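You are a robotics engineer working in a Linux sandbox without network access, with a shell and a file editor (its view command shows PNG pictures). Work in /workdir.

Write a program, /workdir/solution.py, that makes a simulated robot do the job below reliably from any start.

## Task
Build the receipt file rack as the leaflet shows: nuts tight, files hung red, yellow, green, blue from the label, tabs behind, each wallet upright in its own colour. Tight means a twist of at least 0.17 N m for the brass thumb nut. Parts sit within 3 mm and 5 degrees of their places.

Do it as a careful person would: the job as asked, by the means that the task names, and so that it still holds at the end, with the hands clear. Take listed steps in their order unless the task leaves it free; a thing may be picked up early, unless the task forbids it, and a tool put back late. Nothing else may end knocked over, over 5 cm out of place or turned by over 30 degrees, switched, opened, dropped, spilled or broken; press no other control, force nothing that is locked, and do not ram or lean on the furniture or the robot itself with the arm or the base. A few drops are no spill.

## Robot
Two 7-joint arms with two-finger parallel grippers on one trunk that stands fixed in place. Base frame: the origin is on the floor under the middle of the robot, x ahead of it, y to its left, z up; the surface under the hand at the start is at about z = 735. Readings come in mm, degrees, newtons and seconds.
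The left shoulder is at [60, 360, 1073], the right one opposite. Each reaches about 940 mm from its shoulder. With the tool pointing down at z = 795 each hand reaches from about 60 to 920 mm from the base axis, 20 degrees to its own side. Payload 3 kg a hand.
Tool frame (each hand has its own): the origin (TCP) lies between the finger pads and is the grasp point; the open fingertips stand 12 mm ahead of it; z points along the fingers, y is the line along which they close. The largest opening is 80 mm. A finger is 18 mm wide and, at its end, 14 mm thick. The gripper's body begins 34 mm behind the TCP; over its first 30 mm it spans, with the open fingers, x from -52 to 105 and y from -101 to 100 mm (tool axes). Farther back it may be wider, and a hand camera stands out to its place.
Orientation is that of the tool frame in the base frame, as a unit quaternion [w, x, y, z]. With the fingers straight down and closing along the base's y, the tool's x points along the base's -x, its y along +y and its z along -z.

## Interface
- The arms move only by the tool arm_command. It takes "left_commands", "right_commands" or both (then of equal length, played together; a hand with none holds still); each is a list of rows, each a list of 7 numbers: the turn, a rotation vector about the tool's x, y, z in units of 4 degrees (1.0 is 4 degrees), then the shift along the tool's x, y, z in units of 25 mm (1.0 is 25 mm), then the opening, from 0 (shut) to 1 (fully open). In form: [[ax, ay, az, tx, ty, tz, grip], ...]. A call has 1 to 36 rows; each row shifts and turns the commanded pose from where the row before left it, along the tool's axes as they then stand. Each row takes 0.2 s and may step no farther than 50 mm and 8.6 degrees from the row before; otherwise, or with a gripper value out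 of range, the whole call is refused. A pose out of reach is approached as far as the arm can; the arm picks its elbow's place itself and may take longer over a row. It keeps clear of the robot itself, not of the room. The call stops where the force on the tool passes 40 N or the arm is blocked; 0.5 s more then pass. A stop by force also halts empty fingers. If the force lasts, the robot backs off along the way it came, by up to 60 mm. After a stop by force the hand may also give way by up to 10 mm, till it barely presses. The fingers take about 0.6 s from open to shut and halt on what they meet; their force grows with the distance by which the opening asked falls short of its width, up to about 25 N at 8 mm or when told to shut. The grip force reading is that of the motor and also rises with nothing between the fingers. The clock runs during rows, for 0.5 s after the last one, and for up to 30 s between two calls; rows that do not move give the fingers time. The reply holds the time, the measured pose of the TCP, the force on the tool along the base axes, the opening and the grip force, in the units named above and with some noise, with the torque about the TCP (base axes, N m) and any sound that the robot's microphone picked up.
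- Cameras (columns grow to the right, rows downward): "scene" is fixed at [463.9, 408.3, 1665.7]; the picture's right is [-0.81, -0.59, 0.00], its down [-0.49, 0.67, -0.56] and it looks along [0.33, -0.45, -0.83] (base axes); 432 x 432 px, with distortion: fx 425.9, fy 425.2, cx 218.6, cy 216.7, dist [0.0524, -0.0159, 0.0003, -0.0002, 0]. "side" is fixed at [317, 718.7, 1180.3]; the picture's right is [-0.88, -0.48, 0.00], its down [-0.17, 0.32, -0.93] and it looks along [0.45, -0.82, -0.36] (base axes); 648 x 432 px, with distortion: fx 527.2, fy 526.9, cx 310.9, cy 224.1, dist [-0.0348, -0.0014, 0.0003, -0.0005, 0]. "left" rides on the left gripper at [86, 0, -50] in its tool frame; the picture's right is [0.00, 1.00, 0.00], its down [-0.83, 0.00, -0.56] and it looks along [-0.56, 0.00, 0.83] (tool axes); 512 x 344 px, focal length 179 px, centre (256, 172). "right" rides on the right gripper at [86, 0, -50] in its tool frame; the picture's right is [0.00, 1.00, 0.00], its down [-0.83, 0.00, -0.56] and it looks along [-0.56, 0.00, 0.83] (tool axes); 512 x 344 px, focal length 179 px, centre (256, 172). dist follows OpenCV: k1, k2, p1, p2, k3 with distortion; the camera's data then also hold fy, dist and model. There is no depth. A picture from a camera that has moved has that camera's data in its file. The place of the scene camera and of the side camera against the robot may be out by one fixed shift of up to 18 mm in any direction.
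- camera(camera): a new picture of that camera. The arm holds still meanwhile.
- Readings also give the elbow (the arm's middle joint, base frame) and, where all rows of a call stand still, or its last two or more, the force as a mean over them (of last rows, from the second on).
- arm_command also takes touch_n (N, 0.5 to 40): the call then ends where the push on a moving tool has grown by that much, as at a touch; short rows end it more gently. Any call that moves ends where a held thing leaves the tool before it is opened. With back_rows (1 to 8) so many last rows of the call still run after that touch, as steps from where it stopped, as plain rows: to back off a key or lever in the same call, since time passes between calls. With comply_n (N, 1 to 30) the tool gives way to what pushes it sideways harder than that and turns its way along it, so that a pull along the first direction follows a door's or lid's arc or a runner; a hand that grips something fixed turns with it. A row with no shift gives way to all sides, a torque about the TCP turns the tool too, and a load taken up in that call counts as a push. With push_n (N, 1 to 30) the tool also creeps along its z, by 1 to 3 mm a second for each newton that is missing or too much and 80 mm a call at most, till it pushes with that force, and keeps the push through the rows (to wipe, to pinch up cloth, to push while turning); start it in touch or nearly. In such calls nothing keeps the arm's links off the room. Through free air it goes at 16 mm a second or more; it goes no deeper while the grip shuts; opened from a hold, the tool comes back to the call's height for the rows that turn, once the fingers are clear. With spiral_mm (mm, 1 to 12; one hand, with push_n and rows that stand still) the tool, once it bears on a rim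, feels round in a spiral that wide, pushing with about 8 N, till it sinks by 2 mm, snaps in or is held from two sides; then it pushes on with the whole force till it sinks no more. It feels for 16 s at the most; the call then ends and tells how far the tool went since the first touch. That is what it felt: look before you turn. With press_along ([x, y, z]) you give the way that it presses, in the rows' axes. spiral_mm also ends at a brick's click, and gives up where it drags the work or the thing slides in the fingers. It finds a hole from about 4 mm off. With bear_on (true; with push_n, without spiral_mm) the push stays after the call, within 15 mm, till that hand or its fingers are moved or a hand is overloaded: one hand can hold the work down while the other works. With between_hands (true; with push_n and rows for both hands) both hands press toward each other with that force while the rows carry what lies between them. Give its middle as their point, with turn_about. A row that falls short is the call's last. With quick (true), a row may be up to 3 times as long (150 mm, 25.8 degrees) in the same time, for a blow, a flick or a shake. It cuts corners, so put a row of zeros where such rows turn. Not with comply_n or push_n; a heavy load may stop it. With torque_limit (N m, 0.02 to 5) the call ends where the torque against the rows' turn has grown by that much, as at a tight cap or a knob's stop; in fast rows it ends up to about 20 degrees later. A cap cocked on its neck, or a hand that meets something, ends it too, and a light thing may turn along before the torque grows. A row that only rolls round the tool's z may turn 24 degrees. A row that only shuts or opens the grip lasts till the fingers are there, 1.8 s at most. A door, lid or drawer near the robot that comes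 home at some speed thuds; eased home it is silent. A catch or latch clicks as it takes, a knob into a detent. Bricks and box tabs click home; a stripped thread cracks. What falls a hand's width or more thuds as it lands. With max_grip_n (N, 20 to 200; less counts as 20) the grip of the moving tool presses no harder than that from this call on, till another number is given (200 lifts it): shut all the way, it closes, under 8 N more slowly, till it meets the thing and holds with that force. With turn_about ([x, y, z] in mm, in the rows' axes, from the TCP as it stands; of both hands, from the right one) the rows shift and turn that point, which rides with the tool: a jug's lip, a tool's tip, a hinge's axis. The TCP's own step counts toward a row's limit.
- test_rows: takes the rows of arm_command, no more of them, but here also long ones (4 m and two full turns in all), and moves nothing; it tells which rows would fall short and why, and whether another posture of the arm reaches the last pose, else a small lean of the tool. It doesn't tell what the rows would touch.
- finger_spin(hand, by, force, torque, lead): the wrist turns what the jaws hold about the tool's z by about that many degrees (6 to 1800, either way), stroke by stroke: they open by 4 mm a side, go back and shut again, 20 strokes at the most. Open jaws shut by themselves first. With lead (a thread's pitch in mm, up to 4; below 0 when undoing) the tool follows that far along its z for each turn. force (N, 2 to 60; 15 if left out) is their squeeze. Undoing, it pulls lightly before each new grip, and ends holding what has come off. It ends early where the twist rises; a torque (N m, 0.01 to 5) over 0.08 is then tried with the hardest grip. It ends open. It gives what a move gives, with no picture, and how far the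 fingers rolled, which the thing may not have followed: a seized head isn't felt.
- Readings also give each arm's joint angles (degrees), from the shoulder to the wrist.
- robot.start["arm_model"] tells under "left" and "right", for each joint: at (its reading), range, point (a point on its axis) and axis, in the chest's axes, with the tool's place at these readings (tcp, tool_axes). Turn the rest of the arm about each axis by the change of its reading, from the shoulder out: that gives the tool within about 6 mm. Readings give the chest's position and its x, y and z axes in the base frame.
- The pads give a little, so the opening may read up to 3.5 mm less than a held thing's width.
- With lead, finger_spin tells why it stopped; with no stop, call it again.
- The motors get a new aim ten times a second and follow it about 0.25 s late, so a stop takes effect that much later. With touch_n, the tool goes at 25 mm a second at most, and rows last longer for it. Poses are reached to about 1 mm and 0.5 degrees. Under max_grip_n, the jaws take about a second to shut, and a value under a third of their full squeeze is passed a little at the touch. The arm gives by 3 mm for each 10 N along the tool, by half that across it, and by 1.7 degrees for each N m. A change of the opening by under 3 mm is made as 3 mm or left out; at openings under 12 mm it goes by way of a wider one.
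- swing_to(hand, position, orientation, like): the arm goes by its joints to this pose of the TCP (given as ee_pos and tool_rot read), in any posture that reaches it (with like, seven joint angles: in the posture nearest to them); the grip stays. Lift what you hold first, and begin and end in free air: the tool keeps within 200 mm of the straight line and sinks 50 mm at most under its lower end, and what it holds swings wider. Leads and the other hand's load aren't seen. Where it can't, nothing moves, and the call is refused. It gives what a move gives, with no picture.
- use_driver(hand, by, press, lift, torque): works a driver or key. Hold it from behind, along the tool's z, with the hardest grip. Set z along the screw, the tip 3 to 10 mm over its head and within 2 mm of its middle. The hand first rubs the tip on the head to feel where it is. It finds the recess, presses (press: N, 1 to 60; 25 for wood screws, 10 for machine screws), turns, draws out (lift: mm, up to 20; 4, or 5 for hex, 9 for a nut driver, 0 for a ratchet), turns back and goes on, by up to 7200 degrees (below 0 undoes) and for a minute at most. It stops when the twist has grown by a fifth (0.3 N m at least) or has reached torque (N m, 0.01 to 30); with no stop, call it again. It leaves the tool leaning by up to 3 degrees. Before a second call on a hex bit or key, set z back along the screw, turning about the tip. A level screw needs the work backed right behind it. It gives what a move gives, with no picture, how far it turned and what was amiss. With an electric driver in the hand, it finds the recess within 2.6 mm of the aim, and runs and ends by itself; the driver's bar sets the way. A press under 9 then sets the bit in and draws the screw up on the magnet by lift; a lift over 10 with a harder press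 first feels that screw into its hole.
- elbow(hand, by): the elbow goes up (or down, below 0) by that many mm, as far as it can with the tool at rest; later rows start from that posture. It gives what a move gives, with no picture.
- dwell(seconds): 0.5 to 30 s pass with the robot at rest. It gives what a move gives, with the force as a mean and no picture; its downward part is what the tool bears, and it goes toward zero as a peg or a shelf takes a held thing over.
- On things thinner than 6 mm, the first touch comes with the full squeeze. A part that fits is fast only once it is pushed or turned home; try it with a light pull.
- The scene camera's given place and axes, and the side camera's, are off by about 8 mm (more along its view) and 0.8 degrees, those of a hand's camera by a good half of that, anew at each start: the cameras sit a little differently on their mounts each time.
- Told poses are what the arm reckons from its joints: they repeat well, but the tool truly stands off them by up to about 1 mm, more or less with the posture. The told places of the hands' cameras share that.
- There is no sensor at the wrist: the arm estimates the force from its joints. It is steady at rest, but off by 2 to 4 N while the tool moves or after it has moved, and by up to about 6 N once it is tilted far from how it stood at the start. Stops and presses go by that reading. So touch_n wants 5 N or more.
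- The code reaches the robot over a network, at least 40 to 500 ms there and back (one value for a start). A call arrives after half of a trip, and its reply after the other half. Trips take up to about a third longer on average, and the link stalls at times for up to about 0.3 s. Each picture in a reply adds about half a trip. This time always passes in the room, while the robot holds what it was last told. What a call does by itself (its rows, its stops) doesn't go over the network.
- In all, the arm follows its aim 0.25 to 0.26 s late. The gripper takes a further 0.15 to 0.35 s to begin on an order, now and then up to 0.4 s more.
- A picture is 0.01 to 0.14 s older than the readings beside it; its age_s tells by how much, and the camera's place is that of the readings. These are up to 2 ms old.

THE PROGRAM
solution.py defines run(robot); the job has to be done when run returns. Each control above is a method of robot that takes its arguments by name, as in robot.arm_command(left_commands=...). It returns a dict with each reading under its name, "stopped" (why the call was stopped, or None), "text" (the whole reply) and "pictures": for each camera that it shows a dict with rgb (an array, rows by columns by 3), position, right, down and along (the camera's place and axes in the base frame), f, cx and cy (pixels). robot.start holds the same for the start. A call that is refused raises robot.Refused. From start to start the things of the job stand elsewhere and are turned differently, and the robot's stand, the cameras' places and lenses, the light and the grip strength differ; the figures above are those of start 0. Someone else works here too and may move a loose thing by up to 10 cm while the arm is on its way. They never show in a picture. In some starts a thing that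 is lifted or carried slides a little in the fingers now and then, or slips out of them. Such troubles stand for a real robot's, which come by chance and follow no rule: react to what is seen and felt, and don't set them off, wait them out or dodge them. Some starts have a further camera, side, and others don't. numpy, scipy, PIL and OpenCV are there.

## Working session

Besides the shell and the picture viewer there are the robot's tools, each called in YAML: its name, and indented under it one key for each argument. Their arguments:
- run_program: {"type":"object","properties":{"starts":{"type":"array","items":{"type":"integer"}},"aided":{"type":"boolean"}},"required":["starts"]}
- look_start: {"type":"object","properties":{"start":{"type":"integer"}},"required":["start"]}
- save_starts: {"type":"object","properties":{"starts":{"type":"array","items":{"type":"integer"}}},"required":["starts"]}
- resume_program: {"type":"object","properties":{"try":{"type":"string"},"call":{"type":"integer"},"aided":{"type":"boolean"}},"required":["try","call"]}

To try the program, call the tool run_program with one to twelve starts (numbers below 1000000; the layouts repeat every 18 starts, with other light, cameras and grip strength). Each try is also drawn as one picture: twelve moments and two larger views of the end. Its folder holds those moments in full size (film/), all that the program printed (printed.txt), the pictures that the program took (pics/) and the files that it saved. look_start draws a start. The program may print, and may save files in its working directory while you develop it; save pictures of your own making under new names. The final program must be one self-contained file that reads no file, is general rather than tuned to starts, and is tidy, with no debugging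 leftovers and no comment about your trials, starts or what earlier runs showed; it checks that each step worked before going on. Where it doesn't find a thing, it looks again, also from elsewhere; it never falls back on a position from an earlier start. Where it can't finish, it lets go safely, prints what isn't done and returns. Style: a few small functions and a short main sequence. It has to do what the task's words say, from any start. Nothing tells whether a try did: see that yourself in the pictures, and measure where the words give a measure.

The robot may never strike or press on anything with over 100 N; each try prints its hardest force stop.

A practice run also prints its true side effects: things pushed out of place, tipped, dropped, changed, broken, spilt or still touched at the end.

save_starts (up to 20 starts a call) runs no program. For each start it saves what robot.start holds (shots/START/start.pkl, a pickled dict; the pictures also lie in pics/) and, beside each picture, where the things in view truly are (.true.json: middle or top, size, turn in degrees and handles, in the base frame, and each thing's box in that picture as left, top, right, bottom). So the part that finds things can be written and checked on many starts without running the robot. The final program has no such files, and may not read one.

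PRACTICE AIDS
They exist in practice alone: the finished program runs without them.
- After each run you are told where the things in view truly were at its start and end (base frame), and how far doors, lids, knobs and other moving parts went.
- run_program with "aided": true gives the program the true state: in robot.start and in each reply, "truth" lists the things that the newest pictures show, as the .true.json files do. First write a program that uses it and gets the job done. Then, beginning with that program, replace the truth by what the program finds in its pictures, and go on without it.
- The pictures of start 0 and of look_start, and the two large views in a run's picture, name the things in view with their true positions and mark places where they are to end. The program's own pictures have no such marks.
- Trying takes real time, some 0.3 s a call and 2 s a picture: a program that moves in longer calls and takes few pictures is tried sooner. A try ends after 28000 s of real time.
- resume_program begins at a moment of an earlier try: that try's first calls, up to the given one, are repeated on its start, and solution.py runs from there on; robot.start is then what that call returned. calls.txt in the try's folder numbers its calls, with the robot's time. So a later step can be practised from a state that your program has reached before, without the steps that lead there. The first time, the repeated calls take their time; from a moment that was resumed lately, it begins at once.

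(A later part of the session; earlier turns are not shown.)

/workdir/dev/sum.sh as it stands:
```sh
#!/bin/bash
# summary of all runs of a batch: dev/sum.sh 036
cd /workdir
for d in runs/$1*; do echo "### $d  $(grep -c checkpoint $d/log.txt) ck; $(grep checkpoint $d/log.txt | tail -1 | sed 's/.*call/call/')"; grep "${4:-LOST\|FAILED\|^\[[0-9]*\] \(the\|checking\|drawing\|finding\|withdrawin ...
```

run_program:
  starts: [100,101,102,103,104,105,106,107,108,109,110,111]

```text
start 100: the program ran to its end; ended at 1957 s after 904 calls; force stops 0; side effects: none; picture: runs/062_start100/film.png
truly, at the start (base frame, mm): granite weight middle [644.0, -322.0, 759.0], turned 55.0 degrees; square post middle [720.0, -168.0, 826.0], turned -90.0 degrees; square post middle [775.0, -168.0, 826.0], turned -90.0 degrees; square post middle [830.0, -168.0, 826.0], turned -90.0 degrees; square post middle [885.0, -168.0, 826.0], turned -90.0 degrees; file rail middle [610.0, 14.0, 755.0], turned -90.0 degrees; file rail middle [657.0, 14.0, 755.0], turned -90.0 degrees; red receipt file middle [795.0, 287.0, 817.0], turned 0.0 degrees; red paper wallet middle [810.0, -283.0, 812.0], turned 0.0 degrees; yellow receipt file middle [795.0, 419.0, 817.0], turned 0.0 degrees; yellow paper wallet middle [810.0, -387.0, 812.0], turned 0.0 degrees; green receipt file middle [795.0, 221.0, 817.0], turned 0.0 degrees; green paper wallet middle [810.0, -231.0, 812.0], turned 0.0 degrees; blue receipt file middle [795.0, 353.0, 817.0], turned 0.0 degrees; blue paper wallet middle [810.0, -335.0, 812.0], turned 0.0 degrees; brass thumb nut middle [630.0, 379.0, 751.0], turned -90.0 degrees
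truly, at the end (base frame, mm): granite weight middle [802.0, 12.0, 765.0], turned 90.0 degrees; square post middle [855.0, 118.0, 832.0], turned -93.0 degrees; square post middle [691.0, 119.0, 832.0], turned -93.0 degrees; square post middle [690.0, -93.0, 832.0], turned -93.0 degrees; square post middle [853.0, -94.0, 832.0], turned -92.0 degrees; file rail middle [771.0, -93.0, 905.0], turned -180.0 degrees; file rail middle [773.0, 117.0, 905.0], turned 0.0 degrees; red receipt file middle [721.0, 14.0, 863.0], turned -90.0 degrees; red paper wallet middle [721.0, 14.0, 862.0], turned 89.0 degrees; yellow receipt file middle [756.0, 11.0, 863.0], turned -90.0 degrees; yellow paper wallet middle [755.0, 11.0, 862.0], turned 90.0 degrees; green receipt file middle [790.0, 11.0, 863.0], turned -90.0 degrees; green paper wallet middle [791.0, 11.0, 862.0], turned 90.0 degrees; blue receipt file middle [824.0, 12.0, 863.0], turned -90.0 degrees; blue paper wallet middle [823.0, 11.0, 862.0], turned 89.0 degrees; brass thumb nut middle [853.0, -94.0, 915.0], turned -55.0 degrees

start 101: the program ran to its end; ended at 1835 s after 943 calls; force stops 0; side effects: none; picture: runs/062_start101/film.png
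truly, at the start (base frame, mm): granite weight middle [638.0, -258.0, 759.0], turned -114.0 degrees; square post middle [720.0, -168.0, 826.0], turned -90.0 degrees; square post middle [775.0, -168.0, 826.0], turned -90.0 degrees; square post middle [830.0, -168.0, 826.0], turned -90.0 degrees; square post middle [885.0, -168.0, 826.0], turned -90.0 degrees; file rail middle [610.0, 14.0, 755.0], turned -90.0 degrees; file rail middle [657.0, 14.0, 755.0], turned -90.0 degrees; red receipt file middle [795.0, 287.0, 817.0], turned 0.0 degrees; red paper wallet middle [810.0, -283.0, 812.0], turned 0.0 degrees; yellow receipt file middle [795.0, 419.0, 817.0], turned 0.0 degrees; yellow paper wallet middle [810.0, -387.0, 812.0], turned 0.0 degrees; green receipt file middle [795.0, 221.0, 817.0], turned 0.0 degrees; green paper wallet middle [810.0, -231.0, 812.0], turned 0.0 degrees; blue receipt file middle [795.0, 353.0, 817.0], turned 0.0 degrees; blue paper wallet middle [810.0, -335.0, 812.0], turned 0.0 degrees; brass thumb nut middle [630.0, 379.0, 751.0], turned -90.0 degrees
truly, at the end (base frame, mm): granite weight middle [801.0, 12.0, 765.0], turned -90.0 degrees; square post middle [854.0, 118.0, 832.0], turned -92.0 degrees; square post middle [690.0, 119.0, 832.0], turned -93.0 degrees; square post middle [690.0, -93.0, 832.0], turned -93.0 degrees; square post middle [854.0, -94.0, 832.0], turned -92.0 degrees; file rail middle [771.0, -93.0, 905.0], turned -180.0 degrees; file rail middle [772.0, 118.0, 905.0], turned 0.0 degrees; red receipt file middle [720.0, 12.0, 863.0], turned -90.0 degrees; red paper wallet middle [721.0, 12.0, 862.0], turned 90.0 degrees; yellow receipt file middle [756.0, 13.0, 863.0], turned -91.0 degrees; yellow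 paper wallet middle [757.0, 13.0, 862.0], turned 91.0 degrees; green receipt file middle [790.0, 14.0, 863.0], turned -90.0 degrees; green paper wallet middle [791.0, 13.0, 862.0], turned 90.0 degrees; blue receipt file middle [823.0, 12.0, 863.0], turned -90.0 degrees; blue paper wallet middle [824.0, 12.0, 862.0], turned 90.0 degrees; brass thumb nut middle [690.0, -93.0, 915.0], turned -50.0 degrees

start 102: the program ran to its end; ended at 2233 s after 1337 calls; force stops 0; side effects: fr file red on the floor; fr file green broken; picture: runs/062_start102/film.png
truly, at the start (base frame, mm): granite weight middle [640.0, -326.0, 759.0], turned -90.0 degrees; square post middle [720.0, -218.0, 826.0], turned -90.0 degrees; square post middle [775.0, -218.0, 826.0], turned -90.0 degrees; square post middle [830.0, -218.0, 826.0], turned -90.0 degrees; square post middle [885.0, -218.0, 826.0], turned -90.0 degrees; file rail middle [610.0, -36.0, 755.0], turned -90.0 degrees; file rail middle [657.0, -36.0, 755.0], turned -90.0 degrees; red receipt file middle [795.0, 237.0, 817.0], turned 0.0 degrees; red paper wallet middle [810.0, -333.0, 812.0], turned 0.0 degrees; yellow receipt file middle [795.0, 369.0, 817.0], turned 0.0 degrees; yellow paper wallet middle [810.0, -437.0, 812.0], turned 0.0 degrees; green receipt file middle [795.0, 171.0, 817.0], turned 0.0 degrees; green paper wallet middle [810.0, -281.0, 812.0], turned 0.0 degrees; blue receipt file middle [795.0, 303.0, 817.0], turned 0.0 degrees; blue paper wallet middle [810.0, -385.0, 812.0], turned 0.0 degrees; brass thumb nut middle [630.0, 329.0, 751.0], turned -90.0 degrees
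truly, at the end (base frame, mm): granite weight middle [802.0, -38.0, 765.0], turned 90.0 degrees; square post middle [855.0, 68.0, 832.0], turned -93.0 degrees; square post middle [691.0, 69.0, 832.0], turned -93.0 degrees; square post middle [690.0, -143.0, 832.0], turned -93.0 degrees; square post middle [853.0, -143.0, 832.0], turned -93.0 degrees; file rail middle [770.0, -143.0, 905.0], turned -179.0 degrees; file rail middle [772.0, 68.0, 905.0], turned 1.0 degrees; red receipt file middle [291.0, 181.0, 43.0], turned -123.0 degrees; red paper wallet middle [810.0, -333.0, 812.0], turned 0.0 degrees; yellow receipt file middle [756.0, -37.0, 863.0], turned -90.0 degrees; yellow paper wallet middle [756.0, -38.0, 862.0], turned 90.0 degrees; green receipt file middle [718.0, 106.0, 815.0], turned -7.0 degrees; green paper wallet middle [810.0, -281.0, 812.0], turned 0.0 degrees; blue receipt file middle [826.0, -40.0, 863.0], turned -89.0 degrees; blue paper wallet middle [824.0, -38.0, 862.0], turned 90.0 degrees; brass thumb nut middle [855.0, 68.0, 915.0], turned -109.0 degrees
the near right nut: the nut slipped out of the fingers
the near right nut: the nut slipped out of the fingers
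the near right nut: the nut slipped out of the fingers
the green file: the green file slipped out of the fingers
the green file: the grip closed to 22.6 mm on a part of 30 mm
the green file: the grip closed to 21.4 mm on a part of 30 mm
the green file: the grip closed to 21.4 mm on a part of 30 mm
the green file: the grip closed to 21.4 mm on a part of 30 mm
the green file: the grip closed to 21.1 mm on a part of 30 mm
the green file: the green file is nowhere in sight
the green file: the green file is nowhere in sight
the green file: the grip closed to 21.4 mm on a part of 30 mm
NOT DONE the green file
the red file: the fingers came down on the red file
the red file: the grip closed to 0.0 mm on a part of 30 mm
the red file: the red file is nowhere in sight
the red file: the red file is nowhere in sight
the red file: the red file is nowhere in sight
the red file: the red file is nowhere in sight
the red file: the red file is nowhere in sight
the red file: the red file is nowhere in sight
the red file: the red file is nowhere in sight
NOT DONE the red file

start 103: the program ran to its end; ended at 1802 s after 937 calls; force stops 0; side effects: none; picture: runs/062_start103/film.png
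truly, at the start (base frame, mm): granite weight middle [615.0, -300.0, 759.0], turned -134.0 degrees; square post middle [720.0, -218.0, 826.0], turned -90.0 degrees; square post middle [775.0, -218.0, 826.0], turned -90.0 degrees; square post middle [830.0, -218.0, 826.0], turned -90.0 degrees; square post middle [885.0, -218.0, 826.0], turned -90.0 degrees; file rail middle [610.0, -36.0, 755.0], turned -90.0 degrees; file rail middle [657.0, -36.0, 755.0], turned -90.0 degrees; red receipt file middle [795.0, 237.0, 817.0], turned 0.0 degrees; red paper wallet middle [810.0, -333.0, 812.0], turned 0.0 degrees; yellow receipt file middle [795.0, 369.0, 817.0], turned 0.0 degrees; yellow paper wallet middle [810.0, -437.0, 812.0], turned 0.0 degrees; green receipt file middle [795.0, 171.0, 817.0], turned 0.0 degrees; green paper wallet middle [810.0, -281.0, 812.0], turned 0.0 degrees; blue receipt file middle [795.0, 303.0, 817.0], turned 0.0 degrees; blue paper wallet middle [810.0, -385.0, 812.0], turned 0.0 degrees; brass thumb nut middle [630.0, 329.0, 751.0], turned -90.0 degrees
truly, at the end (base frame, mm): granite weight middle [802.0, -39.0, 765.0], turned -90.0 degrees; square post middle [854.0, 67.0, 832.0], turned -92.0 degrees; square post middle [690.0, 67.0, 832.0], turned -92.0 degrees; square post middle [690.0, -145.0, 832.0], turned -93.0 degrees; square post middle [854.0, -145.0, 832.0], turned -93.0 degrees; file rail middle [771.0, -144.0, 905.0], turned -179.0 degrees; file rail middle [773.0, 67.0, 905.0], turned 1.0 degrees; red receipt file middle [721.0, -40.0, 863.0], turned -90.0 degrees; red paper wallet middle [722.0, -40.0, 862.0], turned 90.0 degrees; yellow receipt file middle [756.0, -40.0, 863.0], turned -90.0 degrees;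 yellow paper wallet middle [755.0, -40.0, 862.0], turned 90.0 degrees; green receipt file middle [790.0, -40.0, 863.0], turned -90.0 degrees; green paper wallet middle [790.0, -39.0, 862.0], turned 90.0 degrees; blue receipt file middle [824.0, -40.0, 863.0], turned -90.0 degrees; blue paper wallet middle [824.0, -42.0, 862.0], turned 90.0 degrees; brass thumb nut middle [690.0, -145.0, 915.0], turned -37.0 degrees
the far left nut: the nut slipped out of the fingers

start 104: the program ran to its end; ended at 1578 s after 925 calls; force stops 0; side effects: none; picture: runs/062_start104/film.png
truly, at the start (base frame, mm): granite weight middle [673.0, -292.0, 759.0], turned 99.0 degrees; square post middle [720.0, -168.0, 826.0], turned -90.0 degrees; square post middle [775.0, -168.0, 826.0], turned -90.0 degrees; square post middle [830.0, -168.0, 826.0], turned -90.0 degrees; square post middle [885.0, -168.0, 826.0], turned -90.0 degrees; file rail middle [610.0, 14.0, 755.0], turned -90.0 degrees; file rail middle [657.0, 14.0, 755.0], turned -90.0 degrees; red receipt file middle [795.0, 287.0, 817.0], turned 0.0 degrees; red paper wallet middle [810.0, -283.0, 812.0], turned 0.0 degrees; yellow receipt file middle [795.0, 419.0, 817.0], turned 0.0 degrees; yellow paper wallet middle [810.0, -387.0, 812.0], turned 0.0 degrees; green receipt file middle [795.0, 221.0, 817.0], turned 0.0 degrees; green paper wallet middle [810.0, -231.0, 812.0], turned 0.0 degrees; blue receipt file middle [795.0, 353.0, 817.0], turned 0.0 degrees; blue paper wallet middle [810.0, -335.0, 812.0], turned 0.0 degrees; brass thumb nut middle [630.0, 379.0, 751.0], turned -90.0 degrees
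truly, at the end (base frame, mm): granite weight middle [802.0, 12.0, 765.0], turned -90.0 degrees; square post middle [855.0, 118.0, 832.0], turned -92.0 degrees; square post middle [691.0, 119.0, 832.0], turned -93.0 degrees; square post middle [690.0, -93.0, 832.0], turned -93.0 degrees; square post middle [854.0, -94.0, 832.0], turned -92.0 degrees; file rail middle [771.0, -94.0, 905.0], turned -179.0 degrees; file rail middle [773.0, 118.0, 905.0], turned 0.0 degrees; red receipt file middle [721.0, 13.0, 863.0], turned -90.0 degrees; red paper wallet middle [723.0, 12.0, 862.0], turned 90.0 degrees; yellow receipt file middle [756.0, 13.0, 863.0], turned -90.0 degrees; yellow paper wallet middle [755.0, 13.0, 862.0], turned 90.0 degrees; green receipt file middle [790.0, 12.0, 863.0], turned -90.0 degrees; green paper wallet middle [791.0, 11.0, 862.0], turned 90.0 degrees; blue receipt file middle [824.0, 10.0, 863.0], turned -90.0 degrees; blue paper wallet middle [825.0, 10.0, 862.0], turned 90.0 degrees; brass thumb nut middle [691.0, 119.0, 915.0], turned -94.0 degrees

start 105: the program ran to its end; ended at 2075 s after 1179 calls; force stops 0; side effects: none; picture: runs/062_start105/film.png
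truly, at the start (base frame, mm): granite weight middle [627.0, -383.0, 759.0], turned -169.0 degrees; square post middle [720.0, -168.0, 826.0], turned -90.0 degrees; square post middle [775.0, -168.0, 826.0], turned -90.0 degrees; square post middle [830.0, -168.0, 826.0], turned -90.0 degrees; square post middle [885.0, -168.0, 826.0], turned -90.0 degrees; file rail middle [610.0, 14.0, 755.0], turned -90.0 degrees; file rail middle [657.0, 14.0, 755.0], turned -90.0 degrees; red receipt file middle [795.0, 287.0, 817.0], turned 0.0 degrees; red paper wallet middle [810.0, -283.0, 812.0], turned 0.0 degrees; yellow receipt file middle [795.0, 419.0, 817.0], turned 0.0 degrees; yellow paper wallet middle [810.0, -387.0, 812.0], turned 0.0 degrees; green receipt file middle [795.0, 221.0, 817.0], turned 0.0 degrees; green paper wallet middle [810.0, -231.0, 812.0], turned 0.0 degrees; blue receipt file middle [795.0, 353.0, 817.0], turned 0.0 degrees; blue paper wallet middle [810.0, -335.0, 812.0], turned 0.0 degrees; brass thumb nut middle [630.0, 397.0, 751.0], turned -14.0 degrees
truly, at the end (base frame, mm): granite weight middle [802.0, 11.0, 765.0], turned -90.0 degrees; square post middle [854.0, 117.0, 832.0], turned 178.0 degrees; square post middle [690.0, 117.0, 832.0], turned -93.0 degrees; square post middle [690.0, -95.0, 832.0], turned -93.0 degrees; square post middle [854.0, -95.0, 832.0], turned -92.0 degrees; file rail middle [771.0, -95.0, 905.0], turned -180.0 degrees; file rail middle [772.0, 117.0, 905.0], turned 1.0 degrees; red receipt file middle [721.0, 10.0, 863.0], turned -90.0 degrees; red paper wallet middle [720.0, 11.0, 862.0], turned 90.0 degrees; yellow receipt file middle [754.0, 9.0, 863.0], turned -90.0 degrees; yellow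 paper wallet middle [755.0, 11.0, 862.0], turned 90.0 degrees; green receipt file middle [788.0, 9.0, 863.0], turned -90.0 degrees; green paper wallet middle [789.0, 9.0, 862.0], turned 90.0 degrees; blue receipt file middle [822.0, 9.0, 863.0], turned -90.0 degrees; blue paper wallet middle [822.0, 10.0, 862.0], turned 90.0 degrees; brass thumb nut middle [690.0, -95.0, 915.0], turned 22.0 degrees
the far left post: the post slipped out of the fingers
the near left post: the post slipped out of the fingers
the near left post: the post slipped out of the fingers
the near left post: the post slipped out of the fingers
the green file: the fingers came down on the green file

start 106: the program ran to its end; ended at 1670 s after 962 calls; force stops 0; side effects: none; picture: runs/062_start106/film.png
truly, at the start (base frame, mm): granite weight middle [613.0, -387.0, 759.0], turned -24.0 degrees; square post middle [720.0, -218.0, 826.0], turned -90.0 degrees; square post middle [775.0, -218.0, 826.0], turned -90.0 degrees; square post middle [830.0, -218.0, 826.0], turned -90.0 degrees; square post middle [885.0, -218.0, 826.0], turned -90.0 degrees; file rail middle [610.0, -36.0, 755.0], turned -90.0 degrees; file rail middle [657.0, -36.0, 755.0], turned -90.0 degrees; red receipt file middle [795.0, 237.0, 817.0], turned 0.0 degrees; red paper wallet middle [810.0, -333.0, 812.0], turned 0.0 degrees; yellow receipt file middle [795.0, 369.0, 817.0], turned 0.0 degrees; yellow paper wallet middle [810.0, -437.0, 812.0], turned 0.0 degrees; green receipt file middle [795.0, 171.0, 817.0], turned 0.0 degrees; green paper wallet middle [810.0, -281.0, 812.0], turned 0.0 degrees; blue receipt file middle [795.0, 303.0, 817.0], turned 0.0 degrees; blue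 paper wallet middle [810.0, -385.0, 812.0], turned 0.0 degrees; brass thumb nut middle [630.0, 329.0, 751.0], turned -90.0 degrees
truly, at the end (base frame, mm): granite weight middle [802.0, -36.0, 765.0], turned 90.0 degrees; square post middle [854.0, 69.0, 832.0], turned -92.0 degrees; square post middle [690.0, 69.0, 832.0], turned -92.0 degrees; square post middle [690.0, -143.0, 832.0], turned -93.0 degrees; square post middle [854.0, -143.0, 832.0], turned -92.0 degrees; file rail middle [771.0, -143.0, 905.0], turned -179.0 degrees; file rail middle [773.0, 69.0, 905.0], turned 1.0 degrees; red receipt file middle [720.0, -36.0, 863.0], turned -90.0 degrees; red paper wallet middle [721.0, -37.0, 862.0], turned 90.0 degrees; yellow receipt file middle [754.0, -36.0, 863.0], turned -90.0 degrees; yellow paper wallet middle [755.0, -37.0, 862.0], turned 90.0 degrees; green receipt file middle [788.0, -38.0, 863.0], turned -90.0 degrees; green paper wallet middle [790.0, -40.0, 862.0], turned 90.0 degrees; blue receipt file middle [822.0, -37.0, 863.0], turned -90.0 degrees; blue paper wallet middle [824.0, -38.0, 862.0], turned 90.0 degrees; brass thumb nut middle [854.0, -143.0, 915.0], turned -46.0 degrees

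start 107: the program ran to its end; ended at 1633 s after 947 calls; force stops 0; side effects: none; picture: runs/062_start107/film.png
truly, at the start (base frame, mm): granite weight middle [626.0, -394.0, 759.0], turned 60.0 degrees; square post middle [720.0, -218.0, 826.0], turned -90.0 degrees; square post middle [775.0, -218.0, 826.0], turned -90.0 degrees; square post middle [830.0, -218.0, 826.0], turned -90.0 degrees; square post middle [885.0, -218.0, 826.0], turned -90.0 degrees; file rail middle [610.0, -36.0, 755.0], turned -90.0 degrees; file rail middle [657.0, -36.0, 755.0], turned -90.0 degrees; red receipt file middle [795.0, 237.0, 817.0], turned 0.0 degrees; red paper wallet middle [810.0, -333.0, 812.0], turned 0.0 degrees; yellow receipt file middle [795.0, 369.0, 817.0], turned 0.0 degrees; yellow paper wallet middle [810.0, -437.0, 812.0], turned 0.0 degrees; green receipt file middle [795.0, 171.0, 817.0], turned 0.0 degrees; green paper wallet middle [810.0, -281.0, 812.0], turned 0.0 degrees; blue receipt file middle [795.0, 303.0, 817.0], turned 0.0 degrees; blue paper wallet middle [810.0, -385.0, 812.0], turned 0.0 degrees; brass thumb nut middle [610.0, 324.0, 751.0], turned -97.0 degrees
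truly, at the end (base frame, mm): granite weight middle [802.0, -38.0, 765.0], turned 90.0 degrees; square post middle [855.0, 67.0, 832.0], turned -92.0 degrees; square post middle [691.0, 68.0, 832.0], turned -92.0 degrees; square post middle [691.0, -144.0, 832.0], turned -93.0 degrees; square post middle [854.0, -145.0, 832.0], turned -91.0 degrees; file rail middle [772.0, -145.0, 905.0], turned -180.0 degrees; file rail middle [773.0, 68.0, 905.0], turned 1.0 degrees; red receipt file middle [721.0, -37.0, 863.0], turned -90.0 degrees; red paper wallet middle [721.0, -40.0, 862.0], turned 90.0 degrees; yellow receipt file middle [755.0, -39.0, 863.0], turned -90.0 degrees; yellow paper wallet middle [755.0, -39.0, 862.0], turned 90.0 degrees; green receipt file middle [790.0, -38.0, 863.0], turned -90.0 degrees; green paper wallet middle [790.0, -40.0, 862.0], turned 90.0 degrees; blue receipt file middle [823.0, -39.0, 863.0], turned -90.0 degrees; blue paper wallet middle [824.0, -41.0, 862.0], turned 90.0 degrees; brass thumb nut middle [854.0, -145.0, 915.0], turned -61.0 degrees
the blue file: the blue file slipped out of the fingers

start 108: the program ran to its end; ended at 2032 s after 1074 calls; force stops 0; side effects: none; picture: runs/062_start108/film.png
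truly, at the start (base frame, mm): granite weight middle [614.0, -413.0, 759.0], turned -114.0 degrees; square post middle [720.0, -268.0, 826.0], turned -90.0 degrees; square post middle [775.0, -268.0, 826.0], turned -90.0 degrees; square post middle [830.0, -268.0, 826.0], turned -90.0 degrees; square post middle [885.0, -268.0, 826.0], turned -90.0 degrees; file rail middle [610.0, -86.0, 755.0], turned -90.0 degrees; file rail middle [657.0, -86.0, 755.0], turned -90.0 degrees; red receipt file middle [795.0, 187.0, 817.0], turned 0.0 degrees; red paper wallet middle [810.0, -383.0, 812.0], turned 0.0 degrees; yellow receipt file middle [795.0, 319.0, 817.0], turned 0.0 degrees; yellow paper wallet middle [810.0, -487.0, 812.0], turned 0.0 degrees; green receipt file middle [795.0, 121.0, 817.0], turned 0.0 degrees; green paper wallet middle [810.0, -331.0, 812.0], turned 0.0 degrees; blue receipt file middle [795.0, 253.0, 817.0], turned 0.0 degrees; blue paper wallet middle [810.0, -435.0, 812.0], turned 0.0 degrees; brass thumb nut middle [630.0, 279.0, 751.0], turned -90.0 degrees
truly, at the end (base frame, mm): granite weight middle [803.0, -89.0, 765.0], turned -91.0 degrees; square post middle [858.0, 15.0, 832.0], turned -93.0 degrees; square post middle [694.0, 19.0, 832.0], turned -94.0 degrees; square post middle [689.0, -193.0, 832.0], turned -94.0 degrees; square post middle [853.0, -197.0, 832.0], turned -93.0 degrees; file rail middle [770.0, -195.0, 905.0], turned 179.0 degrees; file rail middle [777.0, 17.0, 905.0], turned -1.0 degrees; red receipt file middle [724.0, -89.0, 863.0], turned -92.0 degrees; red paper wallet middle [725.0, -87.0, 862.0], turned 89.0 degrees; yellow receipt file middle [758.0, -86.0, 863.0], turned -92.0 degrees;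 yellow paper wallet middle [759.0, -89.0, 862.0], turned 89.0 degrees; green receipt file middle [792.0, -90.0, 863.0], turned -91.0 degrees; green paper wallet middle [792.0, -90.0, 862.0], turned 89.0 degrees; blue receipt file middle [825.0, -89.0, 863.0], turned -91.0 degrees; blue paper wallet middle [826.0, -90.0, 862.0], turned 88.0 degrees; brass thumb nut middle [853.0, -197.0, 915.0], turned -56.0 degrees
the far right nut: the hand met something while it turned a nut
the blue file: the blue file does not hang on the rails
the blue file: the blue file does not hang on the rails
the blue wallet: a wallet does not go into its file

start 109: the program ran to its end; ended at 1591 s after 908 calls; force stops 0; side effects: none; picture: runs/062_start109/film.png
truly, at the start (base frame, mm): granite weight middle [612.0, -281.0, 759.0], turned 171.0 degrees; square post middle [720.0, -168.0, 826.0], turned -90.0 degrees; square post middle [775.0, -168.0, 826.0], turned -90.0 degrees; square post middle [830.0, -168.0, 826.0], turned -90.0 degrees; square post middle [885.0, -168.0, 826.0], turned -90.0 degrees; file rail middle [610.0, 14.0, 755.0], turned -90.0 degrees; file rail middle [657.0, 14.0, 755.0], turned -90.0 degrees; red receipt file middle [795.0, 287.0, 817.0], turned 0.0 degrees; red paper wallet middle [810.0, -283.0, 812.0], turned 0.0 degrees; yellow receipt file middle [795.0, 419.0, 817.0], turned 0.0 degrees; yellow paper wallet middle [810.0, -387.0, 812.0], turned 0.0 degrees; green receipt file middle [795.0, 221.0, 817.0], turned 0.0 degrees; green paper wallet middle [810.0, -231.0, 812.0], turned 0.0 degrees; blue receipt file middle [795.0, 353.0, 817.0], turned 0.0 degrees; blue paper wallet middle [810.0, -335.0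, 812.0], turned 0.0 degrees; brass thumb nut middle [630.0, 379.0, 751.0], turned -90.0 degrees
truly, at the end (base frame, mm): granite weight middle [802.0, 12.0, 765.0], turned -90.0 degrees; square post middle [855.0, 118.0, 832.0], turned -92.0 degrees; square post middle [691.0, 118.0, 832.0], turned -93.0 degrees; square post middle [690.0, -94.0, 832.0], turned -93.0 degrees; square post middle [854.0, -94.0, 832.0], turned -92.0 degrees; file rail middle [772.0, -93.0, 905.0], turned 180.0 degrees; file rail middle [773.0, 118.0, 905.0], turned 1.0 degrees; red receipt file middle [722.0, 12.0, 863.0], turned -90.0 degrees; red paper wallet middle [721.0, 11.0, 862.0], turned 90.0 degrees; yellow receipt file middle [756.0, 13.0, 863.0], turned -90.0 degrees; yellow paper wallet middle [756.0, 12.0, 862.0], turned 90.0 degrees; green receipt file middle [789.0, 13.0, 863.0], turned -90.0 degrees; green paper wallet middle [789.0, 12.0, 862.0], turned 90.0 degrees; blue receipt file middle [823.0, 11.0, 863.0], turned -90.0 degrees; blue paper wallet middle [823.0, 12.0, 862.0], turned 90.0 degrees; brass thumb nut middle [691.0, 118.0, 915.0], turned -68.0 degrees

start 110: the program ran to its end; ended at 2311 s after 1295 calls; force stops 0; side effects: none; picture: runs/062_start110/film.png
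truly, at the start (base frame, mm): granite weight middle [663.0, -397.0, 759.0], turned -99.0 degrees; square post middle [720.0, -268.0, 826.0], turned -90.0 degrees; square post middle [775.0, -268.0, 826.0], turned -90.0 degrees; square post middle [830.0, -268.0, 826.0], turned -90.0 degrees; square post middle [885.0, -268.0, 826.0], turned -90.0 degrees; file rail middle [610.0, -86.0, 755.0], turned -90.0 degrees; file rail middle [657.0, -86.0, 755.0], turned -90.0 degrees; red receipt file middle [795.0, 187.0, 817.0], turned 0.0 degrees; red paper wallet middle [810.0, -383.0, 812.0], turned 0.0 degrees; yellow receipt file middle [795.0, 319.0, 817.0], turned 0.0 degrees; yellow paper wallet middle [810.0, -487.0, 812.0], turned 0.0 degrees; green receipt file middle [795.0, 121.0, 817.0], turned 0.0 degrees; green paper wallet middle [810.0, -331.0, 812.0], turned 0.0 degrees; blue receipt file middle [795.0, 253.0, 817.0], turned 0.0 degrees; blue paper wallet middle [810.0, -435.0, 812.0], turned 0.0 degrees; brass thumb nut middle [639.0, 283.0, 751.0], turned -100.0 degrees
truly, at the end (base frame, mm): granite weight middle [803.0, -87.0, 765.0], turned -90.0 degrees; square post middle [854.0, 18.0, 832.0], turned -93.0 degrees; square post middle [690.0, 19.0, 832.0], turned -93.0 degrees; square post middle [690.0, -193.0, 832.0], turned -93.0 degrees; square post middle [854.0, -194.0, 832.0], turned -92.0 degrees; file rail middle [771.0, -194.0, 905.0], turned -179.0 degrees; file rail middle [774.0, 18.0, 905.0], turned 0.0 degrees; red receipt file middle [721.0, -87.0, 863.0], turned -90.0 degrees; red paper wallet middle [722.0, -87.0, 862.0], turned 90.0 degrees; yellow receipt file middle [755.0, -87.0, 863.0], turned -90.0 degrees;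 yellow paper wallet middle [755.0, -86.0, 862.0], turned 90.0 degrees; green receipt file middle [787.0, -87.0, 863.0], turned -90.0 degrees; green paper wallet middle [787.0, -86.0, 862.0], turned 90.0 degrees; blue receipt file middle [822.0, -88.0, 863.0], turned -90.0 degrees; blue paper wallet middle [823.0, -87.0, 862.0], turned 90.0 degrees; brass thumb nut middle [854.0, -194.0, 915.0], turned -67.0 degrees
the near left nut: the nut slipped out of the fingers
the near left nut: the nut slipped out of the fingers
the near left nut: the fingers came down on the nut
the near left nut: the nut slipped out of the fingers
the near right nut: the nut is not on its stud
the green file: the green file slipped out of the fingers
the red file: a file does not go in between the rails
the red file: a file does not go in between the rails

start 111: the program ran to its end; ended at 1804 s after 968 calls; force stops 0; side effects: none; picture: runs/062_start111/film.png
truly, at the start (base frame, mm): granite weight middle [672.0, -371.0, 759.0], turned -108.0 degrees; square post middle [720.0, -168.0, 826.0], turned -90.0 degrees; square post middle [775.0, -168.0, 826.0], turned -90.0 degrees; square post middle [830.0, -168.0, 826.0], turned -90.0 degrees; square post middle [885.0, -168.0, 826.0], turned -90.0 degrees; file rail middle [610.0, 14.0, 755.0], turned -90.0 degrees; file rail middle [657.0, 14.0, 755.0], turned -90.0 degrees; red receipt file middle [795.0, 287.0, 817.0], turned 0.0 degrees; red paper wallet middle [810.0, -283.0, 812.0], turned 0.0 degrees; yellow receipt file middle [795.0, 419.0, 817.0], turned 0.0 degrees; yellow paper wallet middle [810.0, -387.0, 812.0], turned 0.0 degrees; green receipt file middle [795.0, 221.0, 817.0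], turned 0.0 degrees; green paper wallet middle [810.0, -231.0, 812.0], turned 0.0 degrees; blue receipt file middle [795.0, 353.0, 817.0], turned 0.0 degrees; blue paper wallet middle [810.0, -335.0, 812.0], turned 0.0 degrees; brass thumb nut middle [630.0, 379.0, 751.0], turned -90.0 degrees
truly, at the end (base frame, mm): granite weight middle [802.0, 12.0, 765.0], turned -90.0 degrees; square post middle [854.0, 118.0, 832.0], turned -90.0 degrees; square post middle [691.0, 118.0, 832.0], turned -92.0 degrees; square post middle [691.0, -94.0, 832.0], turned -93.0 degrees; square post middle [855.0, -94.0, 832.0], turned -92.0 degrees; file rail middle [772.0, -94.0, 905.0], turned -179.0 degrees; file rail middle [772.0, 118.0, 905.0], turned 1.0 degrees; red receipt file middle [723.0, 11.0, 863.0], turned -90.0 degrees; red paper wallet middle [722.0, 13.0, 862.0], turned 90.0 degrees; yellow receipt file middle [756.0, 12.0, 863.0], turned -90.0 degrees; yellow paper wallet middle [756.0, 12.0, 862.0], turned 90.0 degrees; green receipt file middle [791.0, 13.0, 863.0], turned -90.0 degrees; green paper wallet middle [792.0, 13.0, 862.0], turned 90.0 degrees; blue receipt file middle [825.0, 12.0, 863.0], turned -90.0 degrees; blue paper wallet middle [825.0, 12.0, 862.0], turned 90.0 degrees; brass thumb nut middle [691.0, -94.0, 915.0], turned -46.0 degrees
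```

```bash
cd /workdir; dev/sum.sh 062 170 30 | grep -v "nowhere"; cat dev/s.sh
```

```text
### runs/062_start100  24 ck; call 904 t 1957.0
### runs/062_start101  24 ck; call 943 t 1834.5
### runs/062_start102  22 ck; call 1337 t 2232.8
[601] LOST nut [609.26 -41.83 786.97 0.2 0.07 -0.16] 0.0 after 1.6 [-1.1 -6.8 29.5]
[601] the near right nut: the nut slipped out of the fingers
[624] hunted nut [607.45 -35.12 758.52 -1.18 1.81 -1.28] 2.22
[644] LOST nut [ 608.25 -140.62 930.67 -0.11 -0.04 0.02] 0.0 after 3.5 [ 1.1 -105.9 172.7]
[644] the near right nut: the nut slipped out of the fingers
[667] hunted nut [ 608.32 -141.14 758.88 3.98 0.49 0.07] 0.5
[670] transfer right [ 608.32 -141.14 758.88 3.98 0.49 0.07] [609.84 -34.95 758. 0.01 -0. 0. ] [0. 0. 0.] 780.88
[697] hunted nut [610.29 -34.83 758.98 -2.12 0.85 0.8 ] 1.17
[714] LOST nut [610.36 -34.72 787.27 -0.22 0.07 0.05] 0.0 after 1.2 [ 0.4 -0.4 27.8]
[714] the near right nut: the nut slipped out of the fingers
[739] hunted nut [610.26 -33.35 758.62 7.28 4.47 -2.95] 5.35
[873] LOST green file [793.38 172.31 981.76 -0.01 0.1 -0.11] 0.0 after 2.3 [ -0.4 0.1 112.8]
[873] the green file: the green file slipped out of the fingers
[887] hunted green file [752.41 190.28 867.22 1.91 0.01 -1.5 ] 1.5
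[905] hunted green file [738.75 188.48 865.06 2.13 0.14 -0.22] 0.26
[908] transfer left [658.82 185.49 859.87 2.13 0.14 -0.22] [587.43 310.22 864. -69.99 -0. 0. ] [-80. 0. -5.] 1034.87
[912] the green file: the grip closed to 22.6 mm on a part of 30 mm
[926] hunted green file [738.22 194.51 868.46 1.97 0.14 -0.49] 0.51
[929] transfer left [658.28 191.72 863.26 1.97 0.14 -0.49] [587.43 310.22 864. -69.99 -0. 0. ] [-80. 0. -5.] 1038.26
[933] the green file: the grip closed to 21.4 mm on a part of 30 mm
[947] hunted green file [740.34 191.47 864.69 3.52 0.03 1.55] 1.55
[950] transfer left [660.49 186.69 859.65 3.52 0.03 1.55] [587.43 310.22 864. -69.99 -0. 0. ] [-80. 0. -5.] 1034.65
[953] the green file: the grip closed to 21.4 mm on a part of 30 mm
[967] hunted green file [739.87 203.05 870.9 4.28 -0.55 -5.48] 5.51
[970] transfer left [660.09 196.6 866.69 4.28 -0.55 -5.48] [587.43 310.22 864. -69.99 -0. 0. ] [-80. 0. -5.] 1039.0
[974] the green file: the grip closed to 21.4 mm on a part of 30 mm
[988] hunted green file [739.27 201.41 868.64 3.96 -0.53 -4.71] 4.74
[991] transfer left [659.45 195.48 864.4 3.96 -0.53 -4.71] [587.43 310.22 864. -69.99 -0. 0. ] [-80. 0. -5.] 1039.0
[994] the green file: the grip closed to 21.1 mm on a part of 30 mm
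### runs/062_start103  24 ck; call 937 t 1802.0
[289] LOST nut [610.7 68.1 790.59 -0.11 -0.04 0.02] 0.0 after 2.7 [ -8.6 -97.3 32.8]
[289] the far left nut: the nut slipped out of the fingers
[312] hunted nut [608.84 111.46 758.69 6.67 0.43 -0.61] 0.75
### runs/062_start104  24 ck; call 925 t 1578.2
### runs/062_start105  24 ck; call 1179 t 2074.5
[134] LOST post [688.09 98.37 967.39 0.22 0.24 -0.06] 0.0 after 5.1 [-30.6 266.9 72.3]
[134] the far left post: the post slipped out of the fingers
[157] hunted post [845.58 127.7 771.83 -79.94 -74.99 -91.88] 90.49
[160] transfer right [708.65 98.89 781.03 11.88 -0.49 -0. ] [ 611.77 -192.65 758. -89.9 -0. 0. ] [ 8. -0. -140.] 933.0
[187] hunted post [ 611.99 -334.49 749.66 0.3 -0. 89.7 ] 89.7
[220] hunted post [ 611.11 -225.66 901.7 0.11 0.02 -0.03] 0.04
[270] LOST post [710.1 31.06 968.79 -0.17 -0.09 0.28] 0.0 after 4.6 [-63.4 198.6 72.8]
[270] the near left post: the post slipped out of the fingers
[293] hunted post [728.33 150.44 771.34 -10.63 -15. -90.21] 90.2
[296] transfer right [714.38 75.76 779.61 79.42 -0.2 -0. ] [ 611.89 -256.65 758. -89.9 -0. 0. ] [ 8. -0. -76.] 858.0
[324] hunted post [ 612.31 -332.95 749.18 0.2 -0. 90.06] 90.06
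[357] hunted post [ 610.94 -229.46 896.59 -3.48 0.27 0.01] 0.27
[366] LOST post [653.74 -58.49 968.59 -1.86 -0.23 0.11] 0.0 after 4.5 [ 40.8 171.1 71.4]
[366] the near left post: the post slipped out of the fingers
[389] hunted post [783.57 -66.85 771.28 -70.7 -75. -90.17] 90.04
[392] transfer right [711.91 -92.18 779.34 19.46 -0.04 -0. ] [ 611.89 -256.65 758. -89.9 -0. 0. ] [ 8. -0. -76.] 908.0
[398] LOST post [ 611.83 -333.22 796.29 27.19 89.61 62.98] 0.0 after 7.4 [ -99.9 -164.8 24.2]
[398] the near left post: the post slipped out of the fingers
[422] hunted post [ 613.03 -334.84 749.87 0.4 -0. 89.55] 89.55
[455] hunted post [ 610.58 -225.12 900.96 4.75 0.07 0.01] 0.07
[948] the green file: the fingers came down on the green file
[962] hunted green file [795.21 221.44 867.09 -0.06 -0.35 -0.88] 0.94
### runs/062_start106  24 ck; call 962 t 1669.5
### runs/062_start107  24 ck; call 947 t 1632.5
[683] LOST blue file [ 795.06 301.63 1060.85 0.11 -0.24 -0.01] 0.0 after 3.2 [ -0.2 0.2 193.1]
[683] the blue file: the blue file slipped out of the fingers
[697] hunted blue file [787.47 298.93 869.72 0.5 0.15 0.05] 0.16
### runs/062_start108  24 ck; call 1074 t 2032.3
[569] the far right nut: the hand met something while it turned a nut
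[592] hunted nut [ 853.58 -195.42 922.56 0.52 -0.03 -0.05] 0.06
[771] the blue file: the blue file does not hang on the rails
[785] hunted blue file [732.99 -86.11 917.69 -91.75 1.41 0.01] 1.41
[793] the blue file: the blue file does not hang on the rails
[807] hunted blue file [732.73 -86.32 915.66 -91.68 1.22 0.61] 1.37
[994] the blue wallet: a wallet does not go into its file
[1014] hunted blue wallet [ 615.32 -353.18 880.02 -69.97 0.02 0.48] 0.48
### runs/062_start109  24 ck; call 908 t 1590.7
### runs/062_start110  24 ck; call 1295 t 2310.9
[417] LOST nut [609.39 52.5 786.81 0.22 -0.29 -0.05] 0.0 after 2.4 [ -19.8 -110.5 29.2]
[417] the near left nut: the nut slipped out of the fingers
[440] hunted nut [ 608.62 112.79 750.81 87.67 1.09 -178.93] 178.47
[443] transfer right [603.41 114.26 761.6 -18.07 43.68 1.07] [613.05 -85.8 762.51 0.17 -23. 0. ] [ 5.66 0. -10.66] 861.6
[448] LOST nut [ 605.81 -85.83 779.39 -179.8 67.96 179.88] 0.0 after 7.5 [ 10.9 -199.9 27. ]
[448] the near left nut: the nut slipped out of the fingers
[473] hunted nut [604.26 -84.84 758.03 0.05 -0.17 0.63] 0.65
[486] the near left nut: the fingers came down on the nut
[509] hunted nut [ 628.62 -102. 759.04 0.98 1.28 -0.53] 1.38
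[527] LOST nut [608.9 18.3 789.91 0.11 -0.04 -0.02] 0.0 after 3.7 [-18.2 119.9 31. ]
[527] the near left nut: the nut slipped out of the fingers
[550] hunted nut [ 610.54 -34.95 756.17 26.95 0.2 -179.13] 179.11
[553] transfer right [604.93 -34.81 766.85 -3.9 44.73 1.2 ] [613.05 -85.8 762.51 0.17 -23. 0. ] [ 5.66 0. -10.66] 862.51
[582] hunted nut [595.87 -84.55 759.19 5.13 0.44 -0.48] 0.65
[832] the near right nut: the nut is not on its stud
[855] hunted nut [ 689.85 -192.39 922.71 1.42 0.31 -0.37] 0.48
[941] LOST green file [794.49 121.67 968.17 -0.11 -0.13 0.01] 0.0 after 2.5 [-0.3 0.1 98.2]
[941] the green file: the green file slipped out of the fingers
[955] hunted green file [766.25 143.42 864.83 0.41 0.24 -0.77] 0.81
[974] hunted green file [740.22 143.41 866.72 0.53 0.31 -0.68] 0.74
[977] transfer left [660.25 142.61 861.29 0.53 0.31 -0.68] [586.79 259.3 864. -69.83 -0. 0. ] [-80. 0. -5.] 1036.29
[994] hunted green file [615.95 184.56 863.8 -70.01 0.17 0.49] 0.52
[1079] the red file: a file does not go in between the rails
[1098] hunted red file [615.33 183.34 866.61 -69.84 -0.08 0.38] 0.39
[1118] the red file: a file does not go in between the rails
[1137] hunted red file [613.03 183.18 866.59 -69.65 0.05 0.43] 0.43
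### runs/062_start111  24 ck; call 968 t 1804.4
#!/bin/bash
# dev/s.sh 037_start18 from to
awk -v a=$2 -v b=$3 '{n=substr($1,2)+0; if(n>=a&&n<=b) print}' /workdir/runs/$1/log.txt | cut -c1-${4:-180}
```

View /workdir/runs/062_start102/film.png

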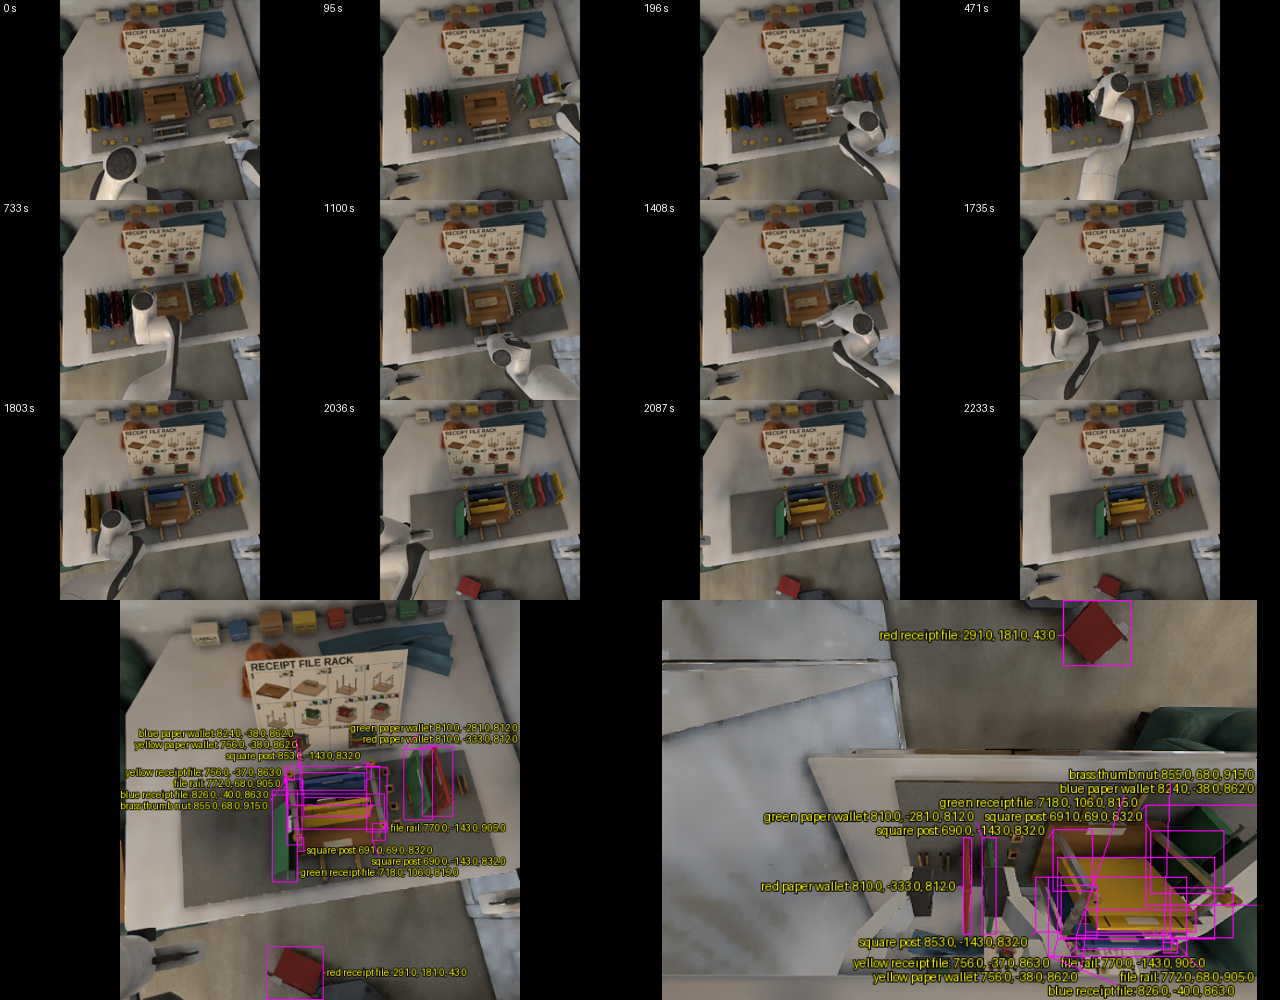

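```bash
cd /workdir && dev/s.sh 062_start102 868 935 220 | grep -v "match\|flips\|test\|swing\|REPORT\|where\|TRUTH"; echo; dev/s.sh 062_start110 936 1000 220 | grep -v "match\|flips\|test\|swing\|REPORT\|where\|TRUTH"; grep -il "crack" runs/*/log.txt; grep -h -i "crack" runs/*/log.txt | cut -c1-200 | head; sed -n 905,915p runs/062_start102/calls.txt | cut -c1-200
```

```text
[870]   l 9 touch_n=6 at [778.7  186.2  860.71] err [ 0.35 -0.27 -0.32] [0.  0.1 0.2] f [-2.1 -3.2 -1.8] t [ 0.34 -0.42  0.1 ] w 12.7 
[873] LOST green file [793.38 172.31 981.76  -0.01   0.1   -0.11] 0.0 after 2.3 [ -0.4   0.1 112.8]
[873]   l 8  at [778.4  186.3  973.71] err [  0.08  -0.23 -90.38] [-0.1 -0.1  0.2] f [-2.3 -2.3 -1.9] t [ 0.07 -0.3   0.2 ] w 0.0 row 5 (left hand): the held thing left the tool; the command
[873] the green file: the green file slipped out of the fingers
[887] hunted green file [752.41 190.28 867.22   1.91   0.01  -1.5 ] 1.5
[890] slide left [790.4  191.05 879.74   0.    -0.     0.  ] [-15.   0.   0.]
[892]   l 20 touch_n=5 at [791.   191.2  903.31] err [ 0.64  0.2  35.61] [-0.2 -0.1 -0.1] f [-1.2 -2.  -0.2] t [ 0.1  -0.13 -0.11] w 0.0 row 4 (left hand): TOUCH; the commanded pose now lies on the
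[893]   l 4 push_n=7 at [791.4  191.1  900.91] err [ 1.04  0.03 -2.4 ] [-0.  -0.2 -0.1] f [-4.8 -1.9  5.9] t [ 0.14 -0.18 -0.03] w 0.0 
[894]   l 7 push_n=7 at [777.7  190.9  900.81] err [ 2.34 -0.17 -0.1 ] [-0.3 -0.3  0.4] f [-1.4 -2.4  6.7] t [ 0.21 -0.17 -0.21] w 0.0 
[905] hunted green file [738.75 188.48 865.06   2.13   0.14  -0.22] 0.26
[908] transfer left [658.82 185.49 859.87   2.13   0.14  -0.22] [587.43 310.22 864.   -69.99  -0.     0.  ] [-80.   0.  -5.] 1034.87
[911]   l 12 touch_n=6 at [659.2  185.8  859.91] err [0.37 0.29 0.  ] [-0.3  0.2  0.2] f [ 0.1 -2.9 -2.1] t [ 0.38 -0.09  0.03] w 41.9 
[912]    TEXT heard: crack
[912] the green file: the grip closed to 22.6 mm on a part of 30 mm
[926] hunted green file [738.22 194.51 868.46   1.97   0.14  -0.49] 0.51
[929] transfer left [658.28 191.72 863.26   1.97   0.14  -0.49] [587.43 310.22 864.   -69.99  -0.     0.  ] [-80.   0.  -5.] 1038.26
[932]   l 12 touch_n=6 at [658.1  191.3  862.51] err [-0.2  -0.39 -0.71] [0.2 0.5 0.1] f [-0.3 -2.3 -3. ] t [ 0.17 -0.13  0.  ] w 41.5 
[933] the green file: the grip closed to 21.4 mm on a part of 30 mm

[938]   l 9 touch_n=6 at [779.8  135.6  862.01] err [-0.74  0.12  0.97] [ 0.1  0.2 -0.1] f [ 3.4 -1.2 -0.5] t [0.16 0.32 0.1 ] w 12.8 
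[941] LOST green file [794.49 121.67 968.17  -0.11  -0.13   0.01] 0.0 after 2.5 [-0.3  0.1 98.2]
[941]   l 8  at [779.5  135.7  960.21] err [  -1.01    0.27 -103.83] [-0.   0.2 -0.1] f [ 2.8 -0.1 -1.7] t [-0.06  0.05 -0.07] w 0.0 row 4 (left hand): the held thing left the tool; the command
[941] the green file: the green file slipped out of the fingers
[955] hunted green file [766.25 143.42 864.83   0.41   0.24  -0.77] 0.81
[958] slide left [804.25 143.68 877.48   0.    -0.     0.  ] [-27.   0.   0.]
[961]   l 21 touch_n=5 at [805.1  143.7  903.21] err [ 0.8  -0.01 37.71] [-0.1 -0.  -0.3] f [ 2.2 -0.8 -1.9] t [0.06 0.14 0.12] w 0.0 row 3 (left hand): TOUCH; the commanded pose now lies on the
[962]   l 4 push_n=7 at [805.4  143.4  900.71] err [ 1.17 -0.29 -2.5 ] [-0.  -0.3 -0.2] f [2.4 2.3 6.5] t [-0.03  0.24  0.1 ] w 0.0 
[963]   l 10 push_n=7 at [779.9  143.6  900.61] err [ 2.67 -0.07 -0.12] [-0.1 -0.5 -0.3] f [6.2 2.2 7.3] t [ 0.    0.37 -0.08] w 0.0 
[974] hunted green file [740.22 143.41 866.72   0.53   0.31  -0.68] 0.74
[977] transfer left [660.25 142.61 861.29   0.53   0.31  -0.68] [586.79 259.3  864.   -69.83  -0.     0.  ] [-80.   0.  -5.] 1036.29
[980]   l 12 touch_n=6 at [660.5  142.8  861.71] err [0.29 0.2  0.39] [ 0.  -0.  -0.1] f [ 1.7 -1.2 -1.8] t [0.19 0.09 0.16] w 41.6 
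[983]   l 27 touch_n=5 at [587.4  258.9  861.61] err [ 0.67 -0.4   5.54] [-0.2 -0.1 -0.2] f [ 2.   0.4 -0.7] t [-0.04  0.32 -0.06] w 27.2 row 27 (left hand): TOUCH; the commanded pose now lies on th
[994] hunted green file [615.95 184.56 863.8  -70.01   0.17   0.49] 0.52
[997] base 997 [772.28 -87.   765.97  -0.1 ] 1.0
runs/054_start87/log.txt
runs/062_start102/log.txt
[1130]    TEXT heard: crack
[1134]    TEXT heard: crack
[912]    TEXT heard: crack
905 1591.4 s camera
906 1596.8 s arm_command
907 1598.2 s swing_to
908 1598.4 s test_rows
909 1601.8 s arm_command
910 1602.6 s arm_command
911 1605.6 s arm_command
912 1607.3 s arm_command
913 1607.4 s camera
914 1608.6 s arm_command
915 1610.8 s arm_command
```

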